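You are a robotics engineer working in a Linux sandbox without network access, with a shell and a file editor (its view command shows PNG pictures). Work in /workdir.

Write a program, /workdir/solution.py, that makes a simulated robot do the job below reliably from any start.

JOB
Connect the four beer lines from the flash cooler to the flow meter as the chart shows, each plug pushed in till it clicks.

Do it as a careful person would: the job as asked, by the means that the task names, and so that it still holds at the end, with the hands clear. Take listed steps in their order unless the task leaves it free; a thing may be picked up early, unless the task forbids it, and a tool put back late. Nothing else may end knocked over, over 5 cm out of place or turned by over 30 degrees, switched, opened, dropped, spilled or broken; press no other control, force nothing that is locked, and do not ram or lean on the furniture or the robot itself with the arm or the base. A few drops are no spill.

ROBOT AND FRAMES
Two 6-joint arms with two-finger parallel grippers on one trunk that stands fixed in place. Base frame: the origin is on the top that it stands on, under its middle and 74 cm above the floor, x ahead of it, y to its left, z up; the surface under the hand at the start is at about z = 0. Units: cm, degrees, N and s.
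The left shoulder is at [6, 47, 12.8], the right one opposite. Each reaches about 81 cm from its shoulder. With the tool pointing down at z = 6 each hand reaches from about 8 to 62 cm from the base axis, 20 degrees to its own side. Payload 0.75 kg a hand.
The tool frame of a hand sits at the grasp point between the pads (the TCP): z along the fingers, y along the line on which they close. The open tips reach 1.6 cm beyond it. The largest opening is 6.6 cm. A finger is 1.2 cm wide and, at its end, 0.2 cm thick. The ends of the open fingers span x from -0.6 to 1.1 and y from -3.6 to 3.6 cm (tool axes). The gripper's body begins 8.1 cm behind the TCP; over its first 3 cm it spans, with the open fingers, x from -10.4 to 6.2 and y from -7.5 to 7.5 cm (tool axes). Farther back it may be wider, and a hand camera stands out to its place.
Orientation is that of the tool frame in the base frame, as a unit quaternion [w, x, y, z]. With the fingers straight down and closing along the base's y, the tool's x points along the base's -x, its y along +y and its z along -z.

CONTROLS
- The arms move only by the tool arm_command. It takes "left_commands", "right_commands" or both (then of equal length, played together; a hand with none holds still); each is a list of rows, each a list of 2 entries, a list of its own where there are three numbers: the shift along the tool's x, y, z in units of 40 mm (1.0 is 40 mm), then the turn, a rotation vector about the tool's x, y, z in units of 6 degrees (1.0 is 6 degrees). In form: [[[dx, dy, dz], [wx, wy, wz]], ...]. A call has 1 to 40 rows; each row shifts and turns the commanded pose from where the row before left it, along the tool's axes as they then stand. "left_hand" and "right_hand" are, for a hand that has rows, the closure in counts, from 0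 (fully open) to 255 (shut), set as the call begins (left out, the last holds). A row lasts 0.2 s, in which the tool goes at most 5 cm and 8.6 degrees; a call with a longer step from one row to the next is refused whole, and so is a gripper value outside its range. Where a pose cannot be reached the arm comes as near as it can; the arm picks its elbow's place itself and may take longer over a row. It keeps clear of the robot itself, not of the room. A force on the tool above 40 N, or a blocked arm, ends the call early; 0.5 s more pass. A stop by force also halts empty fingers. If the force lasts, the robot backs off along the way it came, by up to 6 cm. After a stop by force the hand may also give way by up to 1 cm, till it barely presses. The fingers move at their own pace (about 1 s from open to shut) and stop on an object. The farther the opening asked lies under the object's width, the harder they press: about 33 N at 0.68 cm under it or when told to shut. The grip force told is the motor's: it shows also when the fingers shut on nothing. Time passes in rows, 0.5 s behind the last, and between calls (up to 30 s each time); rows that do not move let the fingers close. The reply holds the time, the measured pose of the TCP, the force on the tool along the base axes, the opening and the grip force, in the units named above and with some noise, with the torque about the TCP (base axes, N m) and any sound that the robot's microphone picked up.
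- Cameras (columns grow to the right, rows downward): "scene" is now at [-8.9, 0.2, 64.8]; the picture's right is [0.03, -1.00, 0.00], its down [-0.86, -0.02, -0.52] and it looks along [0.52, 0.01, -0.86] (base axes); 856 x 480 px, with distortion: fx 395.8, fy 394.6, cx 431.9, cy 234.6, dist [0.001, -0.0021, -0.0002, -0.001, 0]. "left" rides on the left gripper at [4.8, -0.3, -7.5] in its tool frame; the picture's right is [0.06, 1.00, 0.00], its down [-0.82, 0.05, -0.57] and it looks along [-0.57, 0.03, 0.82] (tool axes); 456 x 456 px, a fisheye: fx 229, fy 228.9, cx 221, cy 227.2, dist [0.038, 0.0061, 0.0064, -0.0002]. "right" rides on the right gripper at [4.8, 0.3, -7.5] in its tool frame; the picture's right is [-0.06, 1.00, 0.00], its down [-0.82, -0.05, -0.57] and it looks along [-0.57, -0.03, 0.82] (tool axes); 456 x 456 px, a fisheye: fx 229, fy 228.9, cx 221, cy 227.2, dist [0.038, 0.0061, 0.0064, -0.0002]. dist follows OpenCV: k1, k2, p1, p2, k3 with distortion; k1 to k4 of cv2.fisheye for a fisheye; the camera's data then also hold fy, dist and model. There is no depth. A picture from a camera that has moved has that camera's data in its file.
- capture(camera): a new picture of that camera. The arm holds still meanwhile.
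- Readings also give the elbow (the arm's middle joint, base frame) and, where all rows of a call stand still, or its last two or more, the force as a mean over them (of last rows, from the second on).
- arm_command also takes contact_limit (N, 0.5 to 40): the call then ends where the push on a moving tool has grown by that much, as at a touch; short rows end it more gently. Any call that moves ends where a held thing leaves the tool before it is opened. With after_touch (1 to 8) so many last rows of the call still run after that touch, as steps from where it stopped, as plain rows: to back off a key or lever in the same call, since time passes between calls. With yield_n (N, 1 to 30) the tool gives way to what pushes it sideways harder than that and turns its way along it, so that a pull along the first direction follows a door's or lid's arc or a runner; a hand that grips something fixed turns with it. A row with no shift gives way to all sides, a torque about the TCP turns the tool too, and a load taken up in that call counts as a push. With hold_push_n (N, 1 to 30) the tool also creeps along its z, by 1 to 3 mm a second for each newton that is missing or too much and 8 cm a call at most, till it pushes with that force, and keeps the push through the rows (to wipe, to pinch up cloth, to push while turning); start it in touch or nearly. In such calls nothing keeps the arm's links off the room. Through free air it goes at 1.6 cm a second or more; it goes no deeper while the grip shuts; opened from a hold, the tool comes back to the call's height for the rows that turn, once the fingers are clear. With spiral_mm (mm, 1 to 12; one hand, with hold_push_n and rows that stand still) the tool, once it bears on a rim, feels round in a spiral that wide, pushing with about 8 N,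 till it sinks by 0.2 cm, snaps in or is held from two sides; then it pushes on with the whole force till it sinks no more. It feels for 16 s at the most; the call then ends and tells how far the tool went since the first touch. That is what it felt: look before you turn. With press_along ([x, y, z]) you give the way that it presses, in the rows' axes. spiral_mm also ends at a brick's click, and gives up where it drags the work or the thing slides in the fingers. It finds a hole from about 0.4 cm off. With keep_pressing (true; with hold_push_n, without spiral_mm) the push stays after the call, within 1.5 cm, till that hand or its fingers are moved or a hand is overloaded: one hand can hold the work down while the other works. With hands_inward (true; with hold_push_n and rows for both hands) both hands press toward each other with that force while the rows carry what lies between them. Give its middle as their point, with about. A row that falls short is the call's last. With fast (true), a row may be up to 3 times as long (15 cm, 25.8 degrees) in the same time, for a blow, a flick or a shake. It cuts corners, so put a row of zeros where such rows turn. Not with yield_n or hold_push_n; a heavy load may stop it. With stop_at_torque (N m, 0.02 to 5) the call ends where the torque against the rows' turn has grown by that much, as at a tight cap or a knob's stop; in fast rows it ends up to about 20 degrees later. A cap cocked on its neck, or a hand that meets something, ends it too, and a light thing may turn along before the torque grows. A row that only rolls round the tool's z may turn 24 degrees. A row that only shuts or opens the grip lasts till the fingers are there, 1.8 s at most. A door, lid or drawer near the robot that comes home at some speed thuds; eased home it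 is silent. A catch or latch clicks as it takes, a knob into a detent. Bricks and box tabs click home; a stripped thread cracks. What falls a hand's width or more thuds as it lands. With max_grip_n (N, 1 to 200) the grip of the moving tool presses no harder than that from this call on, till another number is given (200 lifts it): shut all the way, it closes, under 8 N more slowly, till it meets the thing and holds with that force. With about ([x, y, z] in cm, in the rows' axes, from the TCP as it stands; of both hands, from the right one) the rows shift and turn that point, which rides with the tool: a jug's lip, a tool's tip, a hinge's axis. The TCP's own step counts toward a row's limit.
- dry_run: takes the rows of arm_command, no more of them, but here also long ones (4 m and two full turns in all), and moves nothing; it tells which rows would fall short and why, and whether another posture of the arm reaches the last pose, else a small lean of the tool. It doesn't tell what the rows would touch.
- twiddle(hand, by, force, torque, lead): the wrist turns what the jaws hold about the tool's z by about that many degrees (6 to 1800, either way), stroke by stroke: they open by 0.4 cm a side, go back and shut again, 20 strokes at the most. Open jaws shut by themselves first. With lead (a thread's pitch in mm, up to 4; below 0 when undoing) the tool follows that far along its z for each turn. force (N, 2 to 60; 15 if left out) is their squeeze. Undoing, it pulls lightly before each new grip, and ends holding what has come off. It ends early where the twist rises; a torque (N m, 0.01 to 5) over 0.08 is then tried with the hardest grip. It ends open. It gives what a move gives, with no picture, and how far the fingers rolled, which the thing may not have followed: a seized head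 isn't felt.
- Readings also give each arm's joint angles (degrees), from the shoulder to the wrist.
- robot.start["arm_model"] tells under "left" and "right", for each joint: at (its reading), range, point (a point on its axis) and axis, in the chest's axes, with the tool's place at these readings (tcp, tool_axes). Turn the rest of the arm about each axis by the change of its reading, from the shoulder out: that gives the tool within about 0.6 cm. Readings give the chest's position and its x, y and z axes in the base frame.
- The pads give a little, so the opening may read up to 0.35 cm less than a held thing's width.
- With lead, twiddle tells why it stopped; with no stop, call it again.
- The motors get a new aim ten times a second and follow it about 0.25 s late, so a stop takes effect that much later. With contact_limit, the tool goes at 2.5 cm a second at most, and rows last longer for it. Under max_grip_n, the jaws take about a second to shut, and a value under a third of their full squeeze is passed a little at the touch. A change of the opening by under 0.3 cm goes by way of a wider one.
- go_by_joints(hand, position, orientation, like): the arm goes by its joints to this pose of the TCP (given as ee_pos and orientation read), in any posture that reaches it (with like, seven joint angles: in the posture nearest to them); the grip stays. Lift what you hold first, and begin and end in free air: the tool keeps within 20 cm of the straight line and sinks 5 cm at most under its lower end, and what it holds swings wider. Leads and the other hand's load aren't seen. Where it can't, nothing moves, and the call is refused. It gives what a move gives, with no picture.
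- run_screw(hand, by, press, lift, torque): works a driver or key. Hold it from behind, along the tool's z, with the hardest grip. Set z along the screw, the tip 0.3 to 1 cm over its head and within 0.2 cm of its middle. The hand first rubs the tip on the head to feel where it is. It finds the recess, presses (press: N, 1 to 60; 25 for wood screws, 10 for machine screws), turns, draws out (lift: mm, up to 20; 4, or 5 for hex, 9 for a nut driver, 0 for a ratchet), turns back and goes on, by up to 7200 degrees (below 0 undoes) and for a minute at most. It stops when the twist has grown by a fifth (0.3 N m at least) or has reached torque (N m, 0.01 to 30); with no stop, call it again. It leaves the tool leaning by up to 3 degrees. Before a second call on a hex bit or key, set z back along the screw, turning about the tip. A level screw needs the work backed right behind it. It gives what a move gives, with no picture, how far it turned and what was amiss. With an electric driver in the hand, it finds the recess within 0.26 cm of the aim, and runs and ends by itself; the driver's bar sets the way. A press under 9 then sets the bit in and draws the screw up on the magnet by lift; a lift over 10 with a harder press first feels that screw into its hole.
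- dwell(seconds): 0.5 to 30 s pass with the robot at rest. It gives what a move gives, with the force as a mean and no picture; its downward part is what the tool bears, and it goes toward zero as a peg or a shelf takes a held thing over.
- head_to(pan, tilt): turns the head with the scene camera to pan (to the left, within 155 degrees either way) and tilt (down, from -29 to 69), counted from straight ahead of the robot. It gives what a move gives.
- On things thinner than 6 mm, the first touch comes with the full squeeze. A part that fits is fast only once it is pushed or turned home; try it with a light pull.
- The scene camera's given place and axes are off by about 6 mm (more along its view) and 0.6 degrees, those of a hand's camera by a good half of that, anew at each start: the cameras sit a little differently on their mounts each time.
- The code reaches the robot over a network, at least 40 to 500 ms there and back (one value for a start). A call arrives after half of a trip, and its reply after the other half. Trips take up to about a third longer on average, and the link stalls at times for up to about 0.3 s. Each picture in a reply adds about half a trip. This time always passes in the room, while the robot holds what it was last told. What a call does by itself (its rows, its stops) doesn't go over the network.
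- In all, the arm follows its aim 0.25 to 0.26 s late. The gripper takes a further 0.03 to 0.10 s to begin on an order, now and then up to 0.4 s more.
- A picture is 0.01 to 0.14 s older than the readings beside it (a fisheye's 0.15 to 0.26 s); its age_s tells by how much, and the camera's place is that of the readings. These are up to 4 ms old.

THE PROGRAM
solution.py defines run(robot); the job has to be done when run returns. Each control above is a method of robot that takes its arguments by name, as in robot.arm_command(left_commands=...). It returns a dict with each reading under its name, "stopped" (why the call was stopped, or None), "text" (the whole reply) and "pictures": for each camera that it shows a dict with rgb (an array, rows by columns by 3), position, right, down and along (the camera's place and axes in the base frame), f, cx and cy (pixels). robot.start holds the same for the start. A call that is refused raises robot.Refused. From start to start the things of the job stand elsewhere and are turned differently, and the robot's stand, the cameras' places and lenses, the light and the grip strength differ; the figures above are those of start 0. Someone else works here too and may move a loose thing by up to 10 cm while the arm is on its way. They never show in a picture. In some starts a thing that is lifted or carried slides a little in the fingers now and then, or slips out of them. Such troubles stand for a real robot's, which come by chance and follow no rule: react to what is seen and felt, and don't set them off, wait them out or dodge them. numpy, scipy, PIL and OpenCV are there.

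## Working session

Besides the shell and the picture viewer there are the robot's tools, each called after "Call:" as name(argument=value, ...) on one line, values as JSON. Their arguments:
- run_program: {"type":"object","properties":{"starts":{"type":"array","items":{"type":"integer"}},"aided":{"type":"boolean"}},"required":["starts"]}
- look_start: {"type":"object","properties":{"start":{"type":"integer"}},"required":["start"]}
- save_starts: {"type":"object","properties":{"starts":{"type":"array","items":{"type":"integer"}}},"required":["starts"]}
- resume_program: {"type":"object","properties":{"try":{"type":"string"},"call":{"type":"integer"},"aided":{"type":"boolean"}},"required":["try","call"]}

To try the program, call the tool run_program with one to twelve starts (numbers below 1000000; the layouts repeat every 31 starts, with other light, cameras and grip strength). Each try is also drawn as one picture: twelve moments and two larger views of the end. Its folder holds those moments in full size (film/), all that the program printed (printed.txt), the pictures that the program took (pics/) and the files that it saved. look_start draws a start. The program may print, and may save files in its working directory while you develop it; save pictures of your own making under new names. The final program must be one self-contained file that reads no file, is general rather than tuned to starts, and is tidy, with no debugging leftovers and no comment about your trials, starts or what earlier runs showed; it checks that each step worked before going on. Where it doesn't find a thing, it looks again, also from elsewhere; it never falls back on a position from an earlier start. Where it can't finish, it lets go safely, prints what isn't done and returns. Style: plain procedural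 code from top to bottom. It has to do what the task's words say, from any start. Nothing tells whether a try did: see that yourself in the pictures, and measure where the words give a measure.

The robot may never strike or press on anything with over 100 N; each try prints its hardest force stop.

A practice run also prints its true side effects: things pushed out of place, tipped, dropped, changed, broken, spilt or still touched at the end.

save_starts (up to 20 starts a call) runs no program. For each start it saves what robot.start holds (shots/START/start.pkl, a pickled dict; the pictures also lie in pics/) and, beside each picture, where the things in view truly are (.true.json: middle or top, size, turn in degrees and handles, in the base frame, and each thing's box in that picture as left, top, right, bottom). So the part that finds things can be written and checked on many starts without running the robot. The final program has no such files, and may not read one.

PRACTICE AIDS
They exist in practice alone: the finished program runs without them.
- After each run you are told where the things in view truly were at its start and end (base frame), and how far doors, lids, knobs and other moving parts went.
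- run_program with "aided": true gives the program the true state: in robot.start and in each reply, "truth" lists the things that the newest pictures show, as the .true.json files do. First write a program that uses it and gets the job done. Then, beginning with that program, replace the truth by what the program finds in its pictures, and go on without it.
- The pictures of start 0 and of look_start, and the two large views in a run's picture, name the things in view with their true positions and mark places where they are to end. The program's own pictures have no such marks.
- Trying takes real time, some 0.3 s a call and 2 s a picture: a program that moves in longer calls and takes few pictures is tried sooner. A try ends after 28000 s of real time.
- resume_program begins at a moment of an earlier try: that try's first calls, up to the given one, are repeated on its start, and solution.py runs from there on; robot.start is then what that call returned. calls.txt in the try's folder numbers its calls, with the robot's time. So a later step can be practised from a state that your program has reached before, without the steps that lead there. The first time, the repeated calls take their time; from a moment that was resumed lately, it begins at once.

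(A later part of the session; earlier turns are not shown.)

```bash
cd /workdir; cat src/i_job.py dev/dbg.py dev/util.py
```

```text
# ---------------------------------------------------------------- looking around

def park(rig, hand):
    """Raise the hand and take it to its place at the side, out of the head camera's view."""
    pose = rig[hand]["pose"]
    if pose[2] < 18:
        move(rig, hand, shifted(pose, [-3, 0, 5]))
        move(rig, hand, np.r_[min(pose[0] - 3, 33), pose[1], 20, pose[3], min(pose[4], 30), pose[5]])
    if not move(rig, hand, PARK[hand], 4.0, FULL_OPENING):
        x, y, z, w = Rotation.from_matrix(tool_frame(PARK[hand])).as_quat()
        take_readings(rig, rig["robot"].go_by_joints(hand=hand, position=list(PARK[hand][:3]), orientation=[w, x, y, z],
                                                     like=list(np.insert(rig[hand]["parked"], 2, 0))))
        rig[hand]["aim"] = pose_of(PARK[hand][:3], tool_frame(PARK[hand]), 0)
        move(rig, hand, PARK[hand], 4.0, FULL_OPENING)


def look_over_table(rig, view):
    """Keep a new picture from the head camera, taken with the head turned to this view."""
    if view != rig.get("view"):
        rig["robot"].head_to(pan=view[0], tilt=view[1])
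        rig["robot"].dwell(seconds=0.5)
    rig["view"], rig["scene"] = view, rig["robot"].capture(camera="scene")["pictures"]["scene"]
    rig["masks"] = colour_masks(rig["scene"])


def calibrate(rig, hand):
    """Find where the hand's camera sits, from its view of the open fingers over the table."""
    arm = rig[hand]
    picture = rig["robot"].capture(camera=hand)["pictures"][hand]
    return camera_offset(picture, arm["pose"][:3], tool_frame(arm["pose"]), arm["width"])


def survey(rig, hand, name):
    """Find a unit's row of sockets with a hand's camera, from as many places as it takes."""
    middle, inward = rig["rows"][name], -1 if hand == "left" else 1
    for back, aside in ((12, 0), (12, -5), (14, -9), (15, 0), (10, -3)):
        pose = np.array([middle[0] - back, middle[1] + inward * aside, 14, 0, 45, 0])
        if route_score(rig, hand, [shifted(pose, [-4, 0, 6]), pose]) < 3:
            continue
        if follow(rig, hand, [shifted(pose, [-4, 0, 6]), pose]):
            row = fit_row(look(rig, hand), middle)
            if row and np.linalg.norm(row[0] - middle) < 7:
                rig[hand]["rows"][name] = row
                return


def loose_plugs(rig, colour):
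    """The loose plugs of a line in the head camera's picture, as {unit it belongs in: (centre, yaw)}."""
    ends = [name for name in ("meter", "cooler") if (colour, name) not in rig["done"]]
    face = rig["rows"]["meter"][0]
    found = []
    for score, centre, yaw in find_plugs(rig["scene"], rig["masks"], colour, np.array([face - 25, 18]), 52):
        behind = any(centre[0] > row[0] - 1 and abs(centre[1] - row[1]) < 13 for row in rig["rows"].values())
        if score > 0.3 and not behind and centre[0] < face + 10:
            found.append((centre, yaw))
    if len(found) < len(ends):
        return {}
    return dict(zip(ends, sorted(found[:len(ends)], key=lambda plug: plug[0][1])))


# ---------------------------------------------------------------- taking a plug and putting it down

def plug_on_table(rig, hand, colour, centre, yaw, within):
    """The centre and yaw of the plug that the hand's camera sees near a place, or None."""
    picture = look(rig, hand)
    near = np.r_[centre[:2], BODY_RADIUS]
    for score, spot, way in find_plugs(picture, colour_masks(picture), colour, near, within):
        if score > 0.25 and abs(wrapped(way - yaw)) < 35:
            spot, frame, quality = fit_plug(picture, colour, spot, turn("z", way), [0.8, 0.6, 0.6, 8, 4, 10], True)
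            if quality > 0.35:
                return spot, yaw + wrapped(heading(frame[:, 0]) - yaw)
    return None


def held_plug(rig, hand, picture, colour, hold):
    """The held plug's centre and frame in the tool's axes, fitted near its last hold, or None."""
    tcp, tool = rig[hand]["pose"][:3], tool_frame(rig[hand]["pose"])
    centre, frame, quality = fit_plug(picture, colour, tcp + tool @ hold[0], tool @ hold[1],
                                      [0.6, 0.25, 0.4, 4, 6, 2], rig[hand]["pose"][4] < 38)
    return (tool.T @ (centre - tcp), tool.T @ frame) if quality > 0.35 else None


def holding(rig, hand):
    return 1.2 < rig[hand]["width"] < 1.8


def pick_up(rig, plan, colour, centre, yaw):
    """Shut the fingers on a plug that lies near a place. Returns its centre and frame in the tool's axes, or None."""
    hand, grasp = plan["hand"], plan["down"][-1]
    arm, turned = rig[hand], grasp[3] - yaw
    if not follow(rig, hand, plan["down"][:-1]):
        return None
    for within in (6, 3, 3):
        seen = plug_on_table(rig, hand, colour, centre, yaw, within)
        if seen is None:
            return None
        centre, yaw = seen
        grasp = hold_pose(centre, yaw + turned, grasp[4], grasp[5])
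        if within < 6 and np.linalg.norm(arm["pose"][:2] - grasp[:2]) < 0.6:
            break
        if not move(rig, hand, shifted(grasp, 3.2 * UP), 1.5, 2.6):
            return None
    creep(rig, hand, np.zeros(3), grasp[:3] + 1.2 * UP, -UP, 0.5, 7)
    touch_down(rig, hand, 2.8)
    set_opening(rig, hand, 1.85)
    touch_down(rig, hand, 1.6)
    set_opening(rig, hand, 0)
    if not holding(rig, hand):
        return None
    tool = tool_frame(grasp)
    hold = tool.T @ (centre - grasp[:3]), tool.T @ turn("ZX", [grasp[3], grasp[5]])
    if not plan["direct"]:
        return hold
    seen = held_plug(rig, hand, look(rig, hand), colour, hold)
    return seen if seen and np.abs((seen[0] - hold[0]) @ hold[1]).max() < 0.7 else None


def let_go(rig, hand):
    """Open the fingers a little and draw them up and away from whatever lay between them."""
    set_opening(rig, hand, 3.0)
    pose = rig[hand]["pose"]
    move(rig, hand, shifted(pose, 2 * UP - 2 * tool_frame(pose)[:, 2]), 1.0)


def lay_down(rig, hand):
    """Lower a held plug to the table, clear of the units, and let go of it."""
    pose, back = rig[hand]["pose"], rig["rows"]["meter"][0] - 14
    if pose[0] > back + 2 and pose[2] > 4:
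        move(rig, hand, shifted(pose, [back - 4 - pose[0], 0, 1]), 1.5)
    pose = rig[hand]["pose"]
    move(rig, hand, np.r_[pose[:2], min(pose[2], 5), pose[3:]], 1.5)
    touch_down(rig, hand, 4.5)
    let_go(rig, hand)


# ---------------------------------------------------------------- plugging in

def finger_gap(rig, hand, picture, hold):
    """A mask of the pixels that show what lies beyond the shut fingers and their plug."""
    arm = rig[hand]
    tcp, tool, side = arm["pose"][:3], tool_frame(arm["pose"]), arm["width"] / 2 + 0.12
    depths = np.linspace(-6, 4, 12)
    gap = np.array([[-1.05, side, z] for z in depths] + [[-1.05, -side, z] for z in depths[::-1]])
    parts = ((-BODY_HALF, BODY_RADIUS + 0.08), (BODY_HALF, BODY_RADIUS + 0.08), (TIP, STEM_RADIUS + 0.04))
    plug = hold[0] + np.concatenate([circle(radius, 16) + [along, 0, 0] for along, radius in parts]) @ hold[1].T
    free = np.zeros(picture["rgb"].shape[:2], np.uint8)
    cv2.fillPoly(free, [np.rint(project(picture, tcp + gap @ tool.T)).astype(np.int32)], 1)
    for points in (plug[:32], plug[16:]):
        cv2.fillPoly(free, [cv2.convexHull(np.rint(project(picture, tcp + points @ tool.T)).astype(np.int32))], 0)
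    return free.astype(np.float32)


def tip_of(hold):
    return hold[0] + TIP * hold[1][:, 0]


def bring_tip(rig, hand, hold, place, frame):
    """Move the held plug's tip to a place near the sockets. Returns whether it got there, still held."""
    return move(rig, hand, np.r_[place - frame @ tip_of(hold), pose_of(place, frame, 0)[3:]], 1.0) and holding(rig, hand)


def enter_socket(rig, hand, job, hold):
    """Find a job's socket past the held plug and slide the plug's stem into it. Returns the socket, or None.

    The tip first touches the ring under the bore: that gives the socket's distance, and the picture its bearing.
    """
    colour, name = job
    arm = rig[hand]
    middle, frame = arm["rows"][name]
    socket, way, up = row_places(middle, frame)[CHART[colour][name]], frame[:, 0], frame[:, 2]
    tool = tool_frame(arm["pose"])

    def sight(within, depth):
        picture = look(rig, hand)
        seen = held_plug(rig, hand, picture, colour, hold)
        if seen is None:
            return None, None
        near = socket + way * ((tool_point(arm, tip_of(seen)) - socket) @ way) * (depth < 0.1)
        return seen, fit_socket(picture, finger_gap(rig, hand, picture, seen), near, frame, within, depth)

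    for aside in (0, 1.3, -1.3):
        if not bring_tip(rig, hand, hold, socket + frame @ [-4.5, aside, -1.3], tool):
            return None
        hold, seen = sight(2.5, 1.0)
        if hold is None or seen is not None:
            break
    if seen is None:
        return None
    socket = seen
    for attempt in range(3):
        if not bring_tip(rig, hand, hold, socket - 2.0 * way - 0.9 * up, tool):
            return None
        creep(rig, hand, tip_of(hold), socket + 2.0 * way - 0.9 * up, way, 0.4, 6)
        hold, socket = sight(1.2, 0.02)
        relax(rig, hand)
        if socket is None:
            return None
        for aside, raised in MISSES[attempt]:
            goal = socket + frame @ [0, aside, raised]
            move(rig, hand, shifted(arm["pose"], -0.9 * way), 1.0)
            if not bring_tip(rig, hand, hold, goal - 1.6 * way, tool):
                return None
            left = creep(rig, hand, tip_of(hold), goal + 1.2 * way, way, 0.3, 10)
            relax(rig, hand)
            if left < 0.45:
                return goal
    return None


def push_home(rig, hand, job, socket):
    """Take a plug that sticks in its socket by the ferrule and push on its body till it clicks."""
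    arm, clicks = rig[hand], rig["clicks"]
    way, corner = arm["rows"][job[1]][1][:, 0], np.array([-0.6, 0, FINGER_END])
    set_opening(rig, hand, 2.3)
    for _ in range(2):
        move(rig, hand, shifted(arm["pose"], socket - 4.0 * way - tool_point(arm, corner)), 0.8)
    set_opening(rig, hand, 1.05)
    for _ in range(3):
        creep(rig, hand, corner, socket - 1.5 * way, way, 0.25, 29)
        for _ in range(4):
            if rig["clicks"] == clicks:
                command(rig, hand, [arm["aim"]] * 6)
        relax(rig, hand)
        if rig["clicks"] > clicks:
            break
    return rig["clicks"] > clicks


def carry_out(rig, job, plan, centre, yaw):
    """Pick up a plug and plug it in or lay it elsewhere, as the plan says. Returns whether that went well."""
    hand = plan["hand"]
    hold = pick_up(rig, plan, job[0], centre, yaw)
    if hold is None:
        let_go(rig, hand)
        return False
    lift = shifted(rig[hand]["pose"], 7 * UP)
    carried = all(move(rig, hand, pose, 2.0) and holding(rig, hand) for pose in [lift] + plan["across"][1:])
    socket = enter_socket(rig, hand, job, hold) if carried and plan["direct"] else None
    if socket is not None:
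        if push_home(rig, hand, job, socket):
            rig["done"].append(job)
        let_go(rig, hand)
        return job in rig["done"]
    if holding(rig, hand):
        lay_down(rig, hand)
    return carried and not plan["direct"]


# ---------------------------------------------------------------- the job

def next_step(rig, failures):
    """The job to do next with its plan and its plug's centre and yaw, or None if no loose plug can be taken."""
    plugs = {(colour, name): plug for colour in ORDER for name, plug in loose_plugs(rig, colour).items()}
    for job in sorted(plugs, key=lambda job: failures[job] // 2):
        plan = plan_plugging(rig, job, *plugs[job]) or plan_moving(rig, job, *plugs[job])
        if plan:
            return (job, plan, *plugs[job])
    return None


def run(robot):
    rig = make_rig(robot)
    for hand in HANDS:
        first = calibrate(rig, hand)
        move(rig, hand, PARK[hand], 4.0, FULL_OPENING)
        rig[hand]["parked"] = rig[hand]["joints"]
        rig[hand]["camera"] = max(first, calibrate(rig, hand), key=lambda fit: fit[1])[0]
    for view in VIEWS:
        look_over_table(rig, view)
        rig["rows"] = rows_in_scene(rig["scene"])
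        if rig["rows"]:
            break
    else:
        print("Not done: the cooler and the meter were not found, no line is connected.")
        return
    for hand, names in (("left", ("cooler", "meter")), ("right", ("meter",))):
        for name in names:
            survey(rig, hand, name)
        park(rig, hand)

    jobs = list(itertools.product(COLOURS, ("meter", "cooler")))
    failures, blind = dict.fromkeys(jobs, 0), 0
    for _ in range(30):
        if len(rig["done"]) == len(jobs) or blind == len(VIEWS):
            break
        look_over_table(rig, VIEWS[blind])
        step = next_step(rig, failures)
        blind = 0 if step else blind + 1
        if step:
            failures[step[0]] += not carry_out(rig, *step)
            park(rig, step[1]["hand"])
    for colour, name in jobs:
        if (colour, name) not in rig["done"]:
            print(f"Not done: the {colour} line is not plugged into the {name}.")

# ======== debug helpers (never in the final file)
import pickle, traceback
np.set_printoptions(precision=2,suppress=True,linewidth=200)
LOG=[]; CMD=[]; D={'truth':[], 'n':0, 'clock':0}
def extra(r): return [l[:60] for l in r['text'].split('\n') if not l.startswith(('clock','left_','right_','chest','head ','left j','right j','stops so'))]
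def things(r):
    T=r.get('truth') or []; return T['things'] if isinstance(T,dict) else T
def tplugs(T,col):
    P=[np.array(t['centre']) for t in T if t['name']==col+' line plug']
    E=[np.array(t['corners']) for t in T if t['name']==col+' beer line' and 'corners' in t]
    out=[]
    for c in P:
        a=np.zeros(3)
        if E:
            e=E[0][np.argmin(np.linalg.norm(E[0]-c,axis=1))]; a=(c-e)/np.linalg.norm(c-e)
        out.append((c,a))
    return sorted(out,key=lambda t:-t[0][1])
class Spy:
    def __init__(s,robot): s.r=robot; s.start=robot.start; s.Refused=robot.Refused
    def __getattr__(s,name):
        def call(**k):
            r=getattr(s.r,name)(**k); D['n']+=1; D['clock']=r.get('clock',D['clock'])
            if name=='capture':
                D['truth']=things(r); p=dict(r['pictures'][k['camera']]); p['rgb']=cv2.imencode('.png',p['rgb'])[1]
                rig=D.get('rig'); a=rig.get(k['camera']) if rig and k['camera']!='scene' else None
                LOG.append(('pic',D['n'],k['camera'],p,None if a is None else {x:a[x] for x in ('pose','width','camera')},D['truth']))
            e=[l for l in extra(r) if l!='taken' and 'force on the tool changed' not in l and not l.startswith('stopped in row')] if name!='head_to' else []
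            if r.get('stopped') and 'as much as was asked' not in r['stopped']: e.append(r['stopped'][:150])
            if e: say('!!',name,e)
            return r
        return call
OUT=open('log.txt','w')
def say(*a): print('%4d %4d'%(D['n'],D['clock']),*a,file=OUT,flush=True)
def short(v):
    if isinstance(v,(float,np.floating)): return '%.2f'%v
    if isinstance(v,np.ndarray): return 'ypr'+str(Rotation.from_matrix(v).as_euler('ZYX',degrees=True).round(1)) if v.shape==(3,3) else str(v)
    if isinstance(v,(tuple,list)): return '('+', '.join(short(x) for x in v)+')'
    if isinstance(v,dict): return '{'+', '.join(k+': '+short(x) for k,x in v.items() if k not in ('down','across'))+'}'
    return str(v)
def watch(name,note=None):
    f=globals()[name]
    def g(*a,**k):
        r=f(*a,**k); t=note(a,r) if note else short(r)
        if t is not None: say(name,t)
        if name not in('make_rig','command'): LOG.append((name,D['n'],[x for x in a if not isinstance(x,(dict,Spy)) and not (isinstance(x,np.ndarray) and x.size>50)],r))
        return r
    globals()[name]=g
def near_truth(col,c):
    P=tplugs(D['truth'],col)
    if not P: return ''
    c,a=min(P,key=lambda p:np.linalg.norm(p[0]-c)); return ' true %s %s'%(c,a)
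def _rig(a,r): D['rig']=r
def _cmd(a,r):
    arm=a[0][a[1]]; CMD.append(dict(n=D['n'],hand=a[1],aim=a[2][-1],pose=arm['pose'],joints=arm['joints'],F=arm['force'],M=np.array(r[a[1]+'_moment']),w=arm['width'],stopped=r['stopped'],rows=len(a[2])))
def _held(a,r):
    if r is None: return None
    p=a[0][a[1]]['pose']; F=turn('ZX',[p[3],p[5]]); T=tool_frame(p)
    return 'offset %s in-hand %s w %.2f tip %s'%(F.T@T@r[0],short(F.T@T@r[1]),a[0][a[1]]['width'],p[:3]+T@tip_of(r))
watch('make_rig',_rig); watch('command',_cmd)
for n in ('camera_offset','rows_in_scene','fit_row','fit_socket','push_home','carry_out'): watch(n)
watch('enter_socket',lambda a,r: short(r))
watch('pick_up',lambda a,r: 'ok' if r else 'FAILED w %.2f'%a[0][a[1]['hand']]['width'])
watch('held_plug',_held)
watch('fit_plug',lambda a,r: short(r)+near_truth(a[1],r[0]))
watch('touch_down',lambda a,r: short(r))
watch('move',lambda a,r: None if r else 'FAILED %s at %s'%(a[2],a[0][a[1]]['pose']))
watch('creep',lambda a,r: 'left %.2f off %s F %s w %.2f'%(r,tool_point(a[0][a[1]],a[2])-a[3],a[0][a[1]]['force'],a[0][a[1]]['width']))
watch('next_step',lambda a,r: '========== '+(short(r)+' grasp %s to %s'%(r[1]['down'][-1],r[1]['across'][-1]) if r else 'None'))
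_run=run
def run(robot):
    try: _run(Spy(robot))
    except Exception: traceback.print_exc(file=__import__('sys').stdout)
    rig=D['rig']; pickle.dump((LOG,CMD,{k:v for k,v in rig.items() if k not in ('robot','scene','masks')}),open('log.pkl','wb'))
    print('.\n'*0+'DONE',len(rig['done']),'of 8 after',D['n'],'calls')
import glob, json, pickle, sys, time, cv2, numpy as np
np.set_printoptions(precision=2,suppress=True,linewidth=160)
exec(''.join(open(f).read() for f in sorted(glob.glob('/workdir/src/*.py'))))
def load(path):
    p=json.load(open(path.replace('.png','.json'))); p={k:(np.array(v) if isinstance(v,list) else v) for k,v in p.items()}
    p['rgb']=cv2.imread(path)[:,:,::-1].copy(); return p
def pic(run,n,cam): return load(glob.glob(f'/workdir/runs/{run}*/pics/{n:03d}_{cam}.png')[0])
def draw_plug(p,c,F,w=70,k=5,gamma=0.7,flip=True):
    m=project(p,c).astype(int); o=m-w//2
    im=cv2.getRectSubPix(p['rgb'][:,:,::-1].copy(),(w,w),(float(o[0]+(w-1)/2),float(o[1]+(w-1)/2)))
    im=cv2.resize((255*(im/255.)**gamma).astype(np.uint8),None,fx=k,fy=k,interpolation=cv2.INTER_CUBIC)
    a=np.radians(np.arange(8)*45+22.5)
    for u0,u1,r in ((-BODY_HALF,BODY_HALF,BODY_RADIUS),(TIP,TIP,STEM_RADIUS)):
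        for u in (u0,u1):
            q=(project(p,c+np.c_[a*0+u,np.cos(a)*r/.924,np.sin(a)*r/.924]@F.T)-o+.5)*k-.5
            for x in q: cv2.circle(im,tuple(np.round(x).astype(int)),2,(255,0,255),-1)
    return im[::-1,::-1].copy() if flip else im
def sheet(ims,cols,name='/workdir/dev/a.png'):
    ims=list(ims)
    while len(ims)%cols: ims.append(ims[0]*0)
    cv2.imwrite(name,np.vstack([np.hstack(ims[i:i+cols]) for i in range(0,len(ims),cols)]))
def runlog(run):
    LOG,CMD,rig=pickle.load(open(glob.glob(f'/workdir/runs/{run}*/log.pkl')[0],'rb'))
    P={}
    for l in LOG:
        if l[0]=='pic':
            p=dict(l[3]); p['rgb']=cv2.imdecode(p['rgb'],1); p['truth']=l[5]; p['cam']=l[2]
            if l[4]: p.update(l[4]); p['position']=p['position']+tool_frame(p['pose'])@p['camera']
            P[l[1]]=p
    return LOG,CMD,rig,P
def crop(p,c,w=110,k=3,gamma=0.7,marks=(),text=''):
    m=project(p,c).astype(int); o=m-w//2
    im=cv2.getRectSubPix(p['rgb'][:,:,::-1].copy(),(w,w),(float(o[0]+(w-1)/2),float(o[1]+(w-1)/2)))
    im=cv2.resize((255*(im/255.)**gamma).astype(np.uint8),None,fx=k,fy=k,interpolation=cv2.INTER_CUBIC)
    for pts,col in marks:
        for x in (project(p,pts)-o+.5)*k-.5: cv2.circle(im,tuple(np.round(x).astype(int)),1,col,-1)
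    if p['model']=='fisheye': im=im[::-1,::-1].copy()
    cv2.putText(im,text,(3,15),0,.5,(0,255,255),1); return im
def plugpts(c,F):
    a=np.radians(np.arange(8)*45+22.5)
    return np.concatenate([c+np.c_[a*0+u,np.cos(a)*r/.924,np.sin(a)*r/.924]@F.T for u,r in ((-BODY_HALF,.8),(BODY_HALF,.8),(TIP,.37))])
def ringpts(s): return np.concatenate([s+circle(RING_RADIUS,16),s+circle(BORE_RADIUS,8)])
```

```bash
cd /workdir; cat src/c_plug.py src/d_hand.py src/e_socket.py; cat dev/t4.py dev/t8.py
```

```text
# ---------------------------------------------------------------- seeing plugs

def colour_strength(picture, colour):
    """An image that is high on a line of this colour and about 0 on the table and the fingers."""
    r, g, b = np.moveaxis(picture["rgb"].astype(np.float32), 2, 0)
    if colour == "red":
        return r - np.maximum(g, b)
    if colour == "yellow":
        return np.minimum(r, g) - b
    if colour == "blue":
        return b - (r + g) / 2
    return np.minimum(np.minimum(r, g), b)


def colour_masks(picture):
    """Soft masks, 0 to 1, for the four colours, for light grey plastic and for the green table."""
    rgb = cv2.GaussianBlur(picture["rgb"].astype(np.float32), (0, 0), 0.5) + 8
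    r, g, b = np.moveaxis(rgb, 2, 0)
    top, low = rgb.max(2), rgb.min(2)
    green = (g - (r + b) / 2) / g
    table = (green > 0.08) & (g >= top) & (top > 45)
    weight = cv2.GaussianBlur(table.astype(np.float32), (0, 0), 9) + 1e-3
    ground = (cv2.GaussianBlur(low * table, (0, 0), 9) + 0.15) / weight
    pale = ramp((top - low) / top, 0.3, 0.2)
    return {
        "red": ramp((r - np.maximum(g, b)) / r, 0.25, 0.45),
        "yellow": ramp((np.minimum(r, g) - b) / top, 0.25, 0.42) * ramp(g / r, 0.55, 0.68) * ramp(g / r, 1.2, 1.08),
        "blue": ramp((b - np.maximum(r, 0.9 * g)) / b, 0.12, 0.32),
        "white": pale * ramp(low / ground, 1.15, 1.5),
        "grey": pale * ramp(low / ground, 1.0, 1.3),
        "table": ramp(green, 0.04, 0.1) * ramp(g / top, 0.9, 0.98),
    }


def plug_likeness(picture, masks, colour, centres, axes):
    """How well plugs with these centres and axes match: a body with free sides, a stem and a hose."""
    across = unit(np.cross(axes, centres - picture["position"]))

    def seen(mask, along, aside=(0.0,)):
        offsets = np.array(list(itertools.product(along, aside)))
        points = centres[:, None] + offsets[:, :1] * axes[:, None] + offsets[:, 1:] * across[:, None]
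        return sample(masks[mask], project(picture, points))

    body = seen(colour, (-0.9, 0, 0.9), (-0.5, 0, 0.5)).mean(1)
    sides = 1 - seen(colour, (-0.9, 0, 0.9), (-1.4, 1.4)).mean(1)
    ends = 1 - seen(colour, (-2.9, 2.8), (-0.8, 0.8)).mean(1)
    stem = seen("grey", (2.35, 2.75)).mean(1)
    past_stem = 1 - seen("grey" if colour == "white" else colour, (3.9, 4.4)).mean(1)
    hose = seen(colour, (-3.0, -3.8, -4.6), (-0.2, 0, 0.2)).reshape(-1, 3, 3).max(2).mean(1)
    table = seen("table", (-3, -1, 1, 3), (-2.2, 2.2)).mean(1)
    return (body ** 2 * sides * ends * (0.3 + 0.7 * stem) * (0.4 + 0.6 * past_stem) * (0.3 + 0.7 * hose)
            * (0.3 + 0.7 * ramp(table, 0, 0.5)))


def find_plugs(picture, masks, colour, near, within):
    """Plugs of this colour that lie on the table around a point, as (score, centre, yaw), the best first."""
    steps = np.arange(-within, within, 0.3)
    grid = np.stack(np.meshgrid(near[0] + steps, near[1] + steps, [BODY_RADIUS]), -1)[:, :, 0]
    cover = cv2.blur(sample(masks[colour], project(picture, grid)), (3, 3))
    spots = grid[(cover > 0.6) & (cv2.blur(cover, (25, 25)) < 0.45)]
    if not len(spots):
        return []
    yaws = np.arange(-180, 180, 10)
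    scores = np.array([plug_likeness(picture, masks, colour, spots, np.tile(turn("z", yaw)[:, 0], (len(spots), 1)))
                       for yaw in yaws])
    found = []
    while scores.max() > 0.12 and len(found) < 4:
        row, spot = np.unravel_index(scores.argmax(), scores.shape)
        found.append((float(scores[row, spot]), spots[spot], float(yaws[row])))
        scores[:, np.linalg.norm(spots - spots[spot], axis=1) < 3.0] = 0
    return found


def outline_match(picture, field, centres, frames, rear, front, radius, crease=0.0):
    """How well the outlines of eight-sided prisms lie on edges that rise inward: (sum, length), in pixels.

    With crease, the edge between the lit upper flats and the shaded rear face counts too.
    """
    angles = np.radians(np.arange(8) * 45.0)
    flats = np.stack([0 * angles, np.cos(angles), np.sin(angles)], 1)
    ring = (flats + np.roll(flats, 1, 0)) * radius / (1 + np.cos(np.pi / 4))
    corners = np.concatenate([ring + [rear, 0, 0], ring + [front, 0, 0]])
    pixels = project(picture, centres[:, None] + corners @ frames.transpose(0, 2, 1))
    eye = np.einsum("ni,nij->nj", picture["position"] - centres, frames)
    shown = (eye @ flats.T > radius).astype(float)
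    rear_shown, front_shown = eye[:, :1] < rear, eye[:, :1] > front
    here, after = np.arange(8), (np.arange(8) + 1) % 8
    first, second = pixels[:, np.r_[here, here, 8 + after]], pixels[:, np.r_[8 + here, after, 8 + here]]
    sense = np.concatenate([np.roll(shown, 1, 1) - shown, shown - rear_shown * (1 - crease * shown),
                            shown - front_shown], 1)
    span = second - first
    along = np.array([0.15, 0.38, 0.62, 0.85])[:, None]
    slope = sample(field, first[:, :, None] + along * span[:, :, None]).mean(2)
    flux = slope[..., 0] * span[..., 1] - slope[..., 1] * span[..., 0]
    return (sense * flux).sum(1), (np.abs(sense) * np.linalg.norm(span, axis=2)).sum(1)


def fit_plug(picture, colour, centre, frame, spread, stem):
    """Refine a plug's pose on its outline. Returns centre, frame and the share of the outline that matches.

    spread tells how far it may be off: along and about the x, y and z of its frame.
    """
    strength = colour_strength(picture, colour)
    spread = np.array(spread, float)

    def poses(rows):
        turns = Rotation.from_euler("xyz", rows[:, 3:], degrees=True).as_matrix()
        return centre + rows[:, :3] @ frame.T, frame @ turns

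    def score(rows):
        centres, frames = poses(rows)
        total = outline_match(picture, body_edges, centres, frames, -BODY_HALF, BODY_HALF, BODY_RADIUS, 0.5)[0]
        if stem:
            total += outline_match(picture, stem_edges, centres, frames, TIP - 0.9, TIP, STEM_RADIUS)[0]
        return total - 1.5 * np.square(rows / spread).sum(1)

    best = np.zeros(6)
    for blur, share, rounds in ((2.0, 1.0, 7), (0.8, 0.3, 9)):
        body_edges = edge_field(strength, blur, 3.0)
        stem_edges = edge_field(colour_strength(picture, "white"), blur, 3.0)
        best = search(score, best, spread * share, rounds)
    centres, frames = poses(best[None])
    total, length = outline_match(picture, body_edges, centres, frames, -BODY_HALF, BODY_HALF, BODY_RADIUS)
    return centres[0], frames[0], float(total[0] / length[0])


def camera_offset(picture, tcp, tool, width):
    """How far a hand's camera sits from its given place, in tool axes, judged by the open fingertips.

    Returns the offset and the share of the fingertips' outline that matches.
    """
    rgb = picture["rgb"].astype(np.float32)
    dullness = 2 * rgb.min(2) - 3 * rgb.max(2)
    outline = np.array([[-1.05, 0.55], [0.0, -0.02], [0.9, -0.02], [0.35, 1.95]])
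    along = np.linspace(0.1, 0.9, 6)[:, None]

    def match(offsets):
        total = length = 0
        for side in (-1, 1):
            points = np.c_[outline[:, 0], side * (width / 2 + outline[:, 1]), np.full(4, FINGER_END)]
            pixels = project(picture, tcp + (points - offsets[:, None]) @ tool.T)
            span = np.diff(pixels, axis=1)
            slope = sample(edges, pixels[:, :-1, None] + along * span[:, :, None]).mean(2)
            total += side * (slope[..., 1] * span[..., 0] - slope[..., 0] * span[..., 1]).sum(1)
            length += np.linalg.norm(span, axis=2).sum(1)
        return total / length

    offset = np.zeros(3)
    for blur, spread in ((3.0, 0.4), (1.0, 0.1)):
        edges = edge_field(dullness, blur, 6.0)
        offset = search(match, offset, [spread] * 3, 6)
    return offset, float(match(offset[None])[0])


# ---------------------------------------------------------------- seeing sockets

def grey_image(picture):
    return np.sqrt(picture["rgb"].astype(np.float32).mean(2) * 128)


def circle(radius, count):
    """Points around a socket's middle, in a frame whose x goes into the socket."""
    angles = np.linspace(0, 2 * np.pi, count, endpoint=False)
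    return radius * np.stack([0 * angles, np.cos(angles), np.sin(angles)], 1)


def socket_likeness(picture, free, centres):
    """How much each place looks like a dark bore in an even grey ring; free marks the pixels that count."""
    grey = grey_image(picture)

    def level(points):
        pixels = project(picture, centres[..., None, :] + points)
        values, weights = sample(grey, pixels), sample(free, pixels) + 1e-4
        mean = np.average(values, -1, weights)
        return mean, np.sqrt(np.average(np.square(values - mean[..., None]), -1, weights)), weights.mean(-1)

    bore, _, bore_seen = level(circle(0.55 * BORE_RADIUS, 6))
    ring, uneven, ring_seen = level(circle((BORE_RADIUS + RING_RADIUS) / 2 + 0.03, 12))
    return np.maximum(ring - bore - 1.5 * uneven, 0) / (ring + 10) * ramp(np.minimum(bore_seen, ring_seen), 0.1, 0.45)


def row_places(centres, frames):
    """The four sockets of rows with these middles and frames, from left to right."""
    steps = (1.5 - np.arange(4))[:, None] * SOCKET_PITCH
    return centres[..., None, :] + steps * frames[..., None, :, 1]


def rows_in_scene(picture):
    """The middles of the cooler's and the meter's rows of sockets, or None. The meter's face is the dark one."""
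    step = SOCKET_PITCH / 22
    grid = np.stack(np.meshgrid(np.arange(35, 70, step), np.arange(-40, 70, step), [SOCKET_HEIGHT]), -1)[:, :, 0]
    likeness = socket_likeness(picture, np.ones(picture["rgb"].shape[:2], np.float32), grid)
    likeness = cv2.dilate(likeness.astype(np.float32), np.ones((3, 3), np.uint8))
    scores = np.max([np.prod([np.roll(likeness, (22 * i - 33, round(slant * (i - 1.5))), (0, 1)) for i in range(4)], 0)
                     for slant in (-1.3, 0, 1.3)], 0) ** 0.25
    scores = cv2.blur(scores, (3, 3))
    middles = []
    for _ in range(2):
        if scores.max() < 0.05:
            return None
        middles.append(grid[np.unravel_index(scores.argmax(), scores.shape)])
        scores[np.abs(grid[..., 1] - middles[-1][1]) < 4 * SOCKET_PITCH] = 0
    between = np.array([[0, i * SOCKET_PITCH, 0] for i in (-1, 0, 1)])
    middles.sort(key=lambda middle: -sample(grey_image(picture), project(picture, middle + between)).mean())
    return {"cooler": middles[0], "meter": middles[1]}


def ring_match(picture, edges, centres, frames):
    """How well sockets lie on the picture's edges: the sum along the rims of bore and ring, in pixels."""
    total = 0
    for radius in (BORE_RADIUS, RING_RADIUS):
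        pixels = project(picture, centres[..., None, :] + circle(radius, 28) @ np.swapaxes(frames, -1, -2))
        span = (np.roll(pixels, -1, -2) - np.roll(pixels, 1, -2)) / 2
        slope = sample(edges, pixels)
        flux = slope[..., 0] * span[..., 1] - slope[..., 1] * span[..., 0]
        total += 1.5 * flux.sum(-1) if radius == BORE_RADIUS else np.maximum(-flux, 0.5 * flux).sum(-1)
    return total


def fit_row(picture, near):
    """The middle and frame of the row of sockets near a point, seen whole by a hand's camera, or None."""
    step = 0.15
    aside, up = np.arange(-16, 16, step), np.arange(-6, 6, step)
    grid = near + np.stack(np.meshgrid([0], aside, up, indexing="ij"), -1)[0]
    likeness = socket_likeness(picture, np.ones(picture["rgb"].shape[:2], np.float32), grid).astype(np.float32)
    peaks = np.argwhere((likeness == cv2.dilate(likeness, np.ones((15, 15), np.uint8))) & (likeness > 0.1))
    spots = grid[tuple(peaks[np.argsort(-likeness[tuple(peaks.T)])[:8]].T)]
    fours = [np.array(four) for four in itertools.combinations(sorted(spots, key=lambda spot: -spot[1]), 4)]
    if not fours:
        return None
    four = min(fours, key=lambda spots: np.abs(np.diff(spots, axis=0) + [0, SOCKET_PITCH, 0]).sum())
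    if np.abs(np.diff(four, axis=0) + [0, SOCKET_PITCH, 0]).max() > 1.5 or np.abs(np.diff(four, 2, axis=0)).max() > 0.7:
        return None

    def poses(rows):
        return four.mean(0) + rows[:, :3], Rotation.from_euler("xz", rows[:, 3:], degrees=True).as_matrix()

    def near_peaks(rows):
        return -np.square(project(picture, row_places(*poses(rows))) - project(picture, four)).sum((1, 2))

    def on_edges(rows):
        centres, frames = poses(rows)
        return ring_match(picture, edges, row_places(centres, frames), frames[:, None]).sum(1)

    edges = edge_field(grey_image(picture), 0.9, 2.0)
    best = search(near_peaks, np.zeros(5), [2.5, 1, 1.5, 4, 5], 14)
    centres, frames = poses(search(on_edges, best, [0.15, 0.08, 0.1, 0.4, 0.8], 8)[None])
    return centres[0], frames[0]


def fit_socket(picture, free, near, frame, within, depth):
    """The middle of the socket near a point, or None. depth tells how far off the point may be along the view."""
    steps = np.arange(-within, within, 0.06)
    grid = near + np.stack(np.meshgrid([0], steps, steps), -1).reshape(-1, 3) @ frame.T
    likeness = socket_likeness(picture, free, grid)
    if likeness.max() < 0.12:
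        return None
    spot = grid[likeness > 0.9 * likeness.max()].mean(0)
    ways = np.array([unit(spot - picture["position"]), frame[:, 1], frame[:, 2]])
    edges = edge_field(grey_image(picture), 0.9, 2.0) * cv2.erode(free, np.ones((3, 3), np.uint8))[..., None]

    def score(rows):
        return ring_match(picture, edges, spot + rows @ ways, frame) - np.square(rows[:, 0] / depth)

    return spot + search(score, np.zeros(3), [depth, 0.12, 0.12], 8) @ ways

exec(open('dev/util.py').read())
for run in sys.argv[1:]:
  LOG,CMD,rig,P=runlog(run)
  for h in HANDS:
    ch=rig[h]['chain']; seqs=[];cur=[]
    for c in CMD:
        if c['hand']!=h: continue
        if c['F'][0]<-4.5 and not c['stopped'] and c['pose'][0]>38 and c['pose'][2]<8:
            q=c['joints']; qa=inverse(ch,q,c['aim']); J=forward(ch,q)[2]
            cur.append(np.r_[np.radians(qa-q),-(J[:3].T@c['F']/100+J[3:].T/20@c['M'])])
        else:
            if len(cur)>2: seqs.append(np.array(cur)-np.mean(cur,0))
            cur=[]
    if not seqs: continue
    A=np.concatenate(seqs); print(run,h,len(A),[(round((A[:,j]@A[:,j+6])/(A[:,j]@A[:,j])),round(np.corrcoef(A[:,j],A[:,j+6])[0,1],2)) for j in range(6)])
exec(open('dev/util.py').read())
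for i in map(int,sys.argv[1:]):
    s=pickle.load(open(f'shots/{i}/start.pkl','rb')); p=s['pictures']['scene']; t=time.time()
    rig=make_rig(type('R',(),{'start':s})); rows=rows_in_scene(p)
    if rows is None or abs(rows['cooler'][1]-rows['meter'][1]-30)>2: print(i,'no rows'); continue
    rig['rows']=rows
    for h in HANDS:
        q=rig[h]['joints']
        for x in between(rig[h]['pose'],PARK[h],5,10): q=inverse(rig[h]['chain'],q,x)
        rig[h]['parked']=q; rig[h]['rows']={k:(v,np.eye(3)) for k,v in rows.items() if (h,k)!=('right','cooler')}
    m=colour_masks(p); out=''
    for col in COLOURS:
        f=sorted(find_plugs(p,m,col,np.array([20,15]),48)[:2],key=lambda f:f[1][1])
        for name,(sc,c,y) in zip(('meter','cooler'),f):
            pl=plan_plugging(rig,(col,name),c,y) or plan_moving(rig,(col,name),c,y)
            if pl is None: out+=' NONE(%s %d,%d,%d)'%(col,c[0],c[1],y)
            elif not pl['direct']: out+=' MOVE(%s %d,%d,%d %s->%d,%d)'%(col,c[0],c[1],y,pl['hand'][0],*pl['across'][-1][:2])
            else: out+=' %s%d/%d/%d:%.0f'%(pl['hand'][0],pl['down'][-1][4],pl['down'][-1][5],pl['across'][-1][5],pl['score'])
        out+=' |'
    print(i,rows['meter'][:2].round(),out,round(time.time()-t),flush=True)
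```

```bash
cd /workdir; cat runs/016_start0/log.txt | cut -c1-230 | head -150
```

```text
   1    0 camera_offset ([ 0.17  0.19 -0.5 ], 0.65)
   3    2 camera_offset ([ 0.15  0.2  -0.49], 0.73)
   4    2 camera_offset ([ 0.3  -0.12 -0.04], 0.66)
   6    7 camera_offset ([ 0.31 -0.02 -0.05], 0.69)
   9    9 rows_in_scene {cooler: [46.75 25.75  5.  ], meter: [46.75 -3.75  5.  ]}
  12   15 fit_row ([46.38 29.99  4.22], ypr[ 4.7  0.  -0.1])
  15   21 fit_row ([45.67 -0.34  3.17], ypr[ 1.5  0.  -0.2])
  21   35 fit_row ([47.66 -3.88  5.17], ypr[-3.   0.  -0.1])
  25   42 next_step ========== ((yellow, meter), {hand: left, direct: True, score: 2.86}, [41.15 -8.5   0.8 ], -90.00) grasp [ 40.64  -8.     2.21 -90.    22.    20.  ] to [35.17  7.85  7.33  1.48 22.    0.  ]
  28   51 fit_plug ([40.84 -6.29  0.52], ypr[-90.   -1.6   3.4], 0.71)
  30   53 fit_plug ([41.39 -6.35  0.43], ypr[-89.3  -2.6  -2.8], 0.65)
  32   55 fit_plug ([41.36 -6.49  0.47], ypr[-89.6  -3.8  -3.7], 0.69)
  39   64 creep left -0.09 off [ 0.1   0.02 -0.09] F [-0.1  0.6  1.6] w 2.62
  41   67 touch_down 2.29
  44   73 touch_down 2.11
  46   75 fit_plug ([41.44 -6.08  0.66], ypr[-89.2  -2.1  21.6], 0.51)
  46   75 held_plug offset [ 0.1  -0.06 -1.55] in-hand ypr[ 0.  -2.2  0.6] w 1.56 tip [41.48 -9.08  0.77]
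  46   75 pick_up ok
  52   89 fit_plug ([37.99  7.68  1.87], ypr[ 1.3 -0.4  1.8], 0.48) true [38.3  6.3  2.2] [ 1.   -0.04  0.04]
  52   89 held_plug offset [ 0.03  0.01 -1.58] in-hand ypr[-0.4 -0.4  2.5] w 1.56 tip [40.98  7.75  1.9 ]
  52   89 fit_socket [44.43  7.61  5.6 ]
  63  103 creep left 0.05 off [-0.05 -0.06 -0.05] F [-3.5  3.9  0.7] w 1.56
  64  103 fit_plug ([43.43  7.53  4.6 ], ypr[ 1.3 -0.5  4.8], 0.46) true [43.7  6.3  5. ] [1.   0.   0.04]
  64  103 held_plug offset [ 0.09  0.02 -1.59] in-hand ypr[-0.6 -0.5  5.9] w 1.56 tip [46.43  7.6   4.62]
  64  103 fit_socket [46.43  7.72  4.76]
  88  131 creep left 1.08 off [-1.06 -0.49 -0.25] F [-14.2  -3.2  -1.7] w 1.56
 107  155 creep left 1.10 off [-1.09 -0.38 -0.13] F [-12.8   3.7  -0.9] w 1.56
 119  170 creep left 1.89 off [-1.88 -0.44 -0.19] F [-9.   5.2 -0.6] w 1.56
 120  170 fit_plug ([43.57  7.33  3.69], ypr[ 0.2 -0.2  6.1], 0.42) true [43.8  6.1  4.1] [ 1.   -0.04  0.04]
 120  170 held_plug offset [ 0.09  0.03 -1.59] in-hand ypr[-0.3 -0.2  7.2] w 1.56 tip [46.57  7.34  3.7 ]
 120  170 fit_socket [46.57  7.28  5.29]
 137  191 creep left 1.21 off [-1.2  -0.41 -0.17] F [-12.4   6.2  -2.6] w 1.56
 157  215 creep left 1.18 off [-1.17 -0.48 -0.22] F [-12.   -0.5  -0.1] w 1.56
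 168  229 creep left 1.79 off [-1.78 -0.32  0.02] F [-9.4  6.9  2.6] w 1.56
 169  229 fit_plug ([43.77  6.99  4.31], ypr[ 0.6 -0.4  5.6], 0.47) true [44.   5.8  4.8] [1.   0.   0.08]
 169  229 held_plug offset [ 0.1   0.03 -1.62] in-hand ypr[-0.2 -0.4  7.2] w 1.56 tip [46.77  7.02  4.33]
 169  229 fit_socket [46.77  6.99  4.41]
 187  250 creep left 0.30 off [-0.3  -0.21  0.01] F [-11.9   6.1   3.1] w 1.56
 188  252 enter_socket [46.77  7.19  4.41]
 216  286 !! arm_command ['heard: snap']
 216  286 creep left 1.15 off [-1.15 -0.21  0.06] F [-18.6   2.1   0.8] w 1.04
 217  288 push_home True
 219  293 carry_out True
 223  299 next_step ========== ((yellow, cooler), {hand: left, direct: True, score: -0.01}, [43.25 43.1   0.8 ], 70.00) grasp [ 42.46  42.42   2.21  70.    45.   -20.  ] to [35.9  27.03  8.43  4.71 45.    0.  ]
 226  306 fit_plug ([40.99 45.94  0.31], ypr[81.4  1.2  0.1], 0.64) true [42.6 45.5  0.8] [0.24 0.97 0.  ]
 228  309 fit_plug ([41.38 46.47  0.35], ypr[81.2  0.7 -2.8], 0.62) true [42.6 45.5  0.8] [0.24 0.97 0.  ]
 231  313 creep left 0.05 off [-0.03  0.02  0.05] F [ 0.3 -1.5  1.7] w 2.54
 233  316 touch_down 1.89
 236  321 touch_down 1.76
 238  323 fit_plug ([41.11 46.97  0.43], ypr[ 79.3   0.2 -17.1], 0.53) true [42.1 45.7  0.8] [0.29 0.96 0.  ]
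 238  323 held_plug offset [ 1.33  0.03 -1.43] in-hand ypr[-0.9  0.5  1. ] w 1.52 tip [41.66 49.91  0.42]
 238  323 pick_up ok
 244  336 fit_plug ([39.22 26.63  3.05], ypr[3.2 0.5 4.5], 0.57) true [38.9 24.4  3.4] [ 1.   -0.04  0.  ]
 244  336 held_plug offset [ 1.44  0.01 -1.49] in-hand ypr[-0.7  0.5  4.5] w 1.52 tip [42.22 26.79  3.02]
 244  336 fit_socket [45.85 27.52  5.38]
 254  349 creep left 0.75 off [-0.73 -0.28 -0.19] F [-8.9  4.1  0.4] w 1.52
 255  349 fit_plug ([44.16 27.25  4.29], ypr[3.1 0.1 8. ], 0.58) true [43.9 25.1  4.7] [ 1.   -0.04  0.  ]
 255  349 held_plug offset [ 1.47  0.02 -1.51] in-hand ypr[-0.7  0.1  8.6] w 1.52 tip [47.16 27.42  4.29]
 255  349 fit_socket [47.22 26.59  5.2 ]
 267  364 creep left 1.30 off [-1.28 -0.34 -0.33] F [-15.5   4.8   1.5] w 1.52
 280  379 creep left 1.35 off [-1.32 -0.39 -0.34] F [-12.6   2.9   1.7] w 1.52
 289  390 creep left 2.08 off [-2.06 -0.3  -0.13] F [-7.2  2.   0.5] w 1.52
 290  390 fit_plug ([44.2  26.33  4.21], ypr[ 2.7 -0.2 10.7], 0.59) true [43.9 24.2  4.6] [ 1.   -0.04  0.  ]
 290  390 held_plug offset [ 1.51  0.02 -1.49] in-hand ypr[-0.3 -0.2 10.7] w 1.52 tip [47.2  26.47  4.22]
 290  390 fit_socket [47.19 26.59  4.33]
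 304  407 creep left 1.19 off [-1.16 -0.43 -0.41] F [-12.4   1.3   1.6] w 1.52
 318  423 creep left 1.21 off [-1.18 -0.38 -0.42] F [-12.7   2.6   0.8] w 1.52
 328  436 creep left 1.96 off [-1.93 -0.44 -0.21] F [-10.5   2.7   1.9] w 1.52
 329  436 fit_plug ([44.19 26.19  3.23], ypr[ 2.9 -0.4 12.6], 0.61) true [43.8 24.   3.6] [ 1.   -0.04  0.  ]
 329  436 held_plug offset [ 1.45  0.04 -1.5 ] in-hand ypr[-0.2 -0.4 12.8] w 1.52 tip [47.19 26.34  3.26]
 329  436 fit_socket [47.12 27.12  5.42]
 342  453 creep left 1.21 off [-1.19 -0.33 -0.22] F [-11.7   3.3   1.5] w 1.52
 354  467 creep left 1.20 off [-1.18 -0.31 -0.34] F [-14.2   3.9   1.2] w 1.52
 367  483 creep left 1.25 off [-1.21 -0.46 -0.28] F [-12.8   2.2   0.7] w 1.52
 380  499 creep left 1.25 off [-1.23 -0.33 -0.29] F [-13.1   4.    1.1] w 1.52
 381  500 enter_socket None
 385  509 touch_down 2.51
 387  513 carry_out False
 391  519 next_step ========== ((yellow, cooler), {hand: left, direct: True, score: 12.20}, [30.05 23.9   0.8 ], 0.00) grasp [29.14 23.9   2.    0.   45.    0.  ] to [35.9  27.03  8.43  4.71 45.    0.  ]
 394  526 fit_plug ([29.34 27.37  0.72], ypr[ 2.8 -7.8 -1.3], 0.65) true [29.6 25.2  1.4] [ 1.   -0.04  0.08]
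 396  528 fit_plug ([29.92 27.44  0.95], ypr[ 4.3 -4.8 -3.7], 0.60) true [29.6 25.2  1.4] [ 1.   -0.04  0.08]
 400  534 creep left 0.06 off [-0.01  0.06  0.06] F [-1.  -0.9  1.6] w 2.61
 402  537 touch_down 2.03
 405  542 touch_down 1.99
 407  544 fit_plug ([30.05 27.51  1.38], ypr[ 4.3 -3.6 -0.5], 0.47) true [29.6 25.3  1.5] [1.   0.   0.04]
 407  544 held_plug offset [ 1.    0.02 -0.91] in-hand ypr[ 0.8 -3.6 -0.8] w 1.43 tip [33.04 27.73  1.57]
 407  544 pick_up ok
 413  554 fit_plug ([39.24 26.45  2.82], ypr[ 5.4 -2.1 -1. ], 0.59) true [38.9 24.3  3.1] [1.   0.   0.04]
 413  554 held_plug offset [ 1.01  0.02 -0.89] in-hand ypr[ 0.8 -2.1 -0.6] w 1.43 tip [42.22 26.73  2.93]
 413  554 fit_socket [45.9  27.41  5.39]
 423  567 creep left 0.82 off [-0.81 -0.22 -0.18] F [-10.5   3.1   2.4] w 1.43
 424  567 fit_plug ([44.19 27.08  4.17], ypr[ 5.3 -1.8 -0.8], 0.57) true [43.9 24.9  4.5] [1.   0.   0.04]
 424  567 held_plug offset [ 1.09  0.03 -0.94] in-hand ypr[ 0.4 -1.8 -0.1] w 1.43 tip [47.17 27.36  4.26]
 424  567 fit_socket [47.25 26.45  5.09]
 436  582 creep left 1.32 off [-1.3  -0.23 -0.38] F [-14.9   4.2   0.8] w 1.43
 449  597 creep left 1.33 off [-1.3  -0.42 -0.26] F [-12.7   3.6   2.4] w 1.43
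 459  609 creep left 2.09 off [-2.06 -0.43 -0.26] F [-11.1   3.9   1.1] w 1.43
 460  609 fit_plug ([44.11 25.99  3.89], ypr[ 3.9 -1.5  0.2], 0.59) true [43.9 23.9  4.2] [1. 0. 0.]
 460  609 held_plug offset [ 1.01  0.06 -0.92] in-hand ypr[-0.1 -1.5  0.5] w 1.43 tip [47.1  26.19  3.96]
 460  609 fit_socket [47.05 26.81  5.31]
 473  626 creep left 1.23 off [-1.21 -0.34 -0.24] F [-12.5   3.7   2.6] w 1.43
 486  641 creep left 1.19 off [-1.16 -0.4  -0.16] F [-12.6   3.6   2. ] w 1.43
 496  653 creep left 1.96 off [-1.94 -0.34 -0.15] F [-11.6   3.8   2.5] w 1.43
 497  653 fit_plug ([44.13 26.37  4.16], ypr[ 4.1 -1.8  0.6], 0.59) true [43.8 24.3  4.5] [1.   0.   0.04]
 497  653 held_plug offset [ 1.02  0.01 -0.93] in-hand ypr[-0.2 -1.8  0.9] w 1.43 tip [47.12 26.58  4.26]
 497  653 fit_socket [47.12 26.57  4.33]
 509  668 creep left 1.22 off [-1.2  -0.3  -0.08] F [-11.8   3.8   2.5] w 1.43
 522  683 creep left 1.28 off [-1.26 -0.34 -0.33] F [-13.1   3.9   1.5] w 1.43
 535  699 creep left 1.24 off [-1.21 -0.43 -0.28] F [-13.5   3.3   2.6] w 1.43
 549  716 creep left 1.27 off [-1.24 -0.43 -0.31] F [-14.5   1.7   1.8] w 1.43
 550  717 enter_socket None
 554  727 touch_down 2.08
 556  731 carry_out False
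 560  737 next_step ========== ((blue, meter), {hand: right, direct: True, score: 11.60}, [ 27.05 -13.3    0.8 ], -90.00) grasp [ 27.05 -12.8    2.   -90.    22.     0.  ] to [37.22 -6.5   9.38 -3.05 22.    0.  ]
 563  746 fit_plug ([ 26.87 -13.16   0.85], ypr[-89.1  -4.   -0.6], 0.67) true [ 26.6 -12.7   0.8] [ 0.04 -1.    0.  ]
 565  748 fit_plug ([ 26.99 -13.22   0.76], ypr[-89.1  -3.8  -1.4], 0.62) true [ 26.6 -12.7   0.8] [ 0.04 -1.    0.  ]
 569  753 creep left 0.03 off [-0.09 -0.04  0.03] F [1.3 0.9 2.4] w 2.59
 571  756 touch_down 2.33
 574  762 touch_down 2.31
 576  764 fit_plug ([ 26.93 -13.01   1.01], ypr[-88.8  -3.   -0.3], 0.45) true [ 26.5 -12.7   0.8] [ 0.04 -1.    0.  ]
 576  764 held_plug offset [ 0.02  0.09 -1.35] in-hand ypr[-0.  -3.  -0.4] w 1.45 tip [ 26.99 -16.     1.17]
 576  764 pick_up ok
 582  777 fit_plug ([40.15 -6.1   3.79], ypr[-2.5 -2.3  0.4], 0.46)
 582  777 held_plug offset [ 0.07  0.13 -1.39] in-hand ypr[ 0.3 -2.3 -0.1] w 1.45 tip [43.14 -6.23  3.92]
 582  777 fit_socket [46.64 -6.51  5.55]
 593  791 creep left 1.69 off [-1.67  0.47 -0.19] F [-9.7 -6.1  0.2] w 1.45
 594  791 fit_plug ([43.98 -6.12  4.37], ypr[-2.6 -0.5 -0. ], 0.44)
 594  791 held_plug offset [ 0.06  0.06 -1.41] in-hand ypr[-0.6 -0.5  0.1] w 1.45 tip [46.98 -6.25  4.4 ]
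 594  791 fit_socket [46.97 -6.37  4.26]
 611  811 creep left 1.20 off [-1.18  0.4  -0.14] F [-11.1  -4.4  -0.2] w 1.44
 635  840 creep left 1.18 off [-1.18  0.17 -0.22] F [-13.2   2.5  -3.9] w 1.44
 647  855 creep left 1.97 off [-1.95  0.52 -0.15] F [-8.8 -3.   1. ] w 1.44
 648  855 fit_plug ([44.05 -5.8   3.14], ypr[-2.1 -1.5  1.7], 0.37)
 648  855 held_plug offset [ 0.09  0.08 -1.43] in-hand ypr[-0.2 -1.5  0.5] w 1.44 tip [47.04 -5.91  3.22]
 648  855 fit_socket [47.03 -6.09  5.57]
 674  887 creep left 1.23 off [-1.21  0.4  -0.23] F [-13.3   4.9  -4.2] w 1.44
 700  919 creep left 1.24 off [-1.22  0.46 -0.27] F [-13.2   3.7  -2.2] w 1.44
 710  932 creep left 1.86 off [-1.85  0.26  0.03] F [-11.1 -10.6   3.6] w 1.44
 711  932 fit_plug ([44.12 -5.79  4.62], ypr[-3.  -0.7  1.7], 0.42)
 711  932 held_plug offset [ 0.04  0.07 -1.41] in-hand ypr[-0.2 -0.7  0.8] w 1.44 tip [47.12 -5.95  4.65]
 711  932 fit_socket [47.13 -5.68  4.46]
 730  955 creep left 1.39 off [-1.37  0.43 -0.2 ] F [-13.   -2.6  -1.1] w 1.44
 755  985 creep left 1.37 off [-1.36  0.31 -0.26] F [-14.2   3.   -3.4] w 1.44
 781 1017 creep left 1.39 off [-1.37  0.45 -0.25] F [-12.3   7.3  -3.5] w 1.44
 801 1042 creep left 1.39 off [-1.36  0.48 -0.25] F [-12.2   1.3   0.7] w 1.44
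 802 1044 enter_socket None
 806 1055 touch_down 2.10
 808 1059 carry_out False
```

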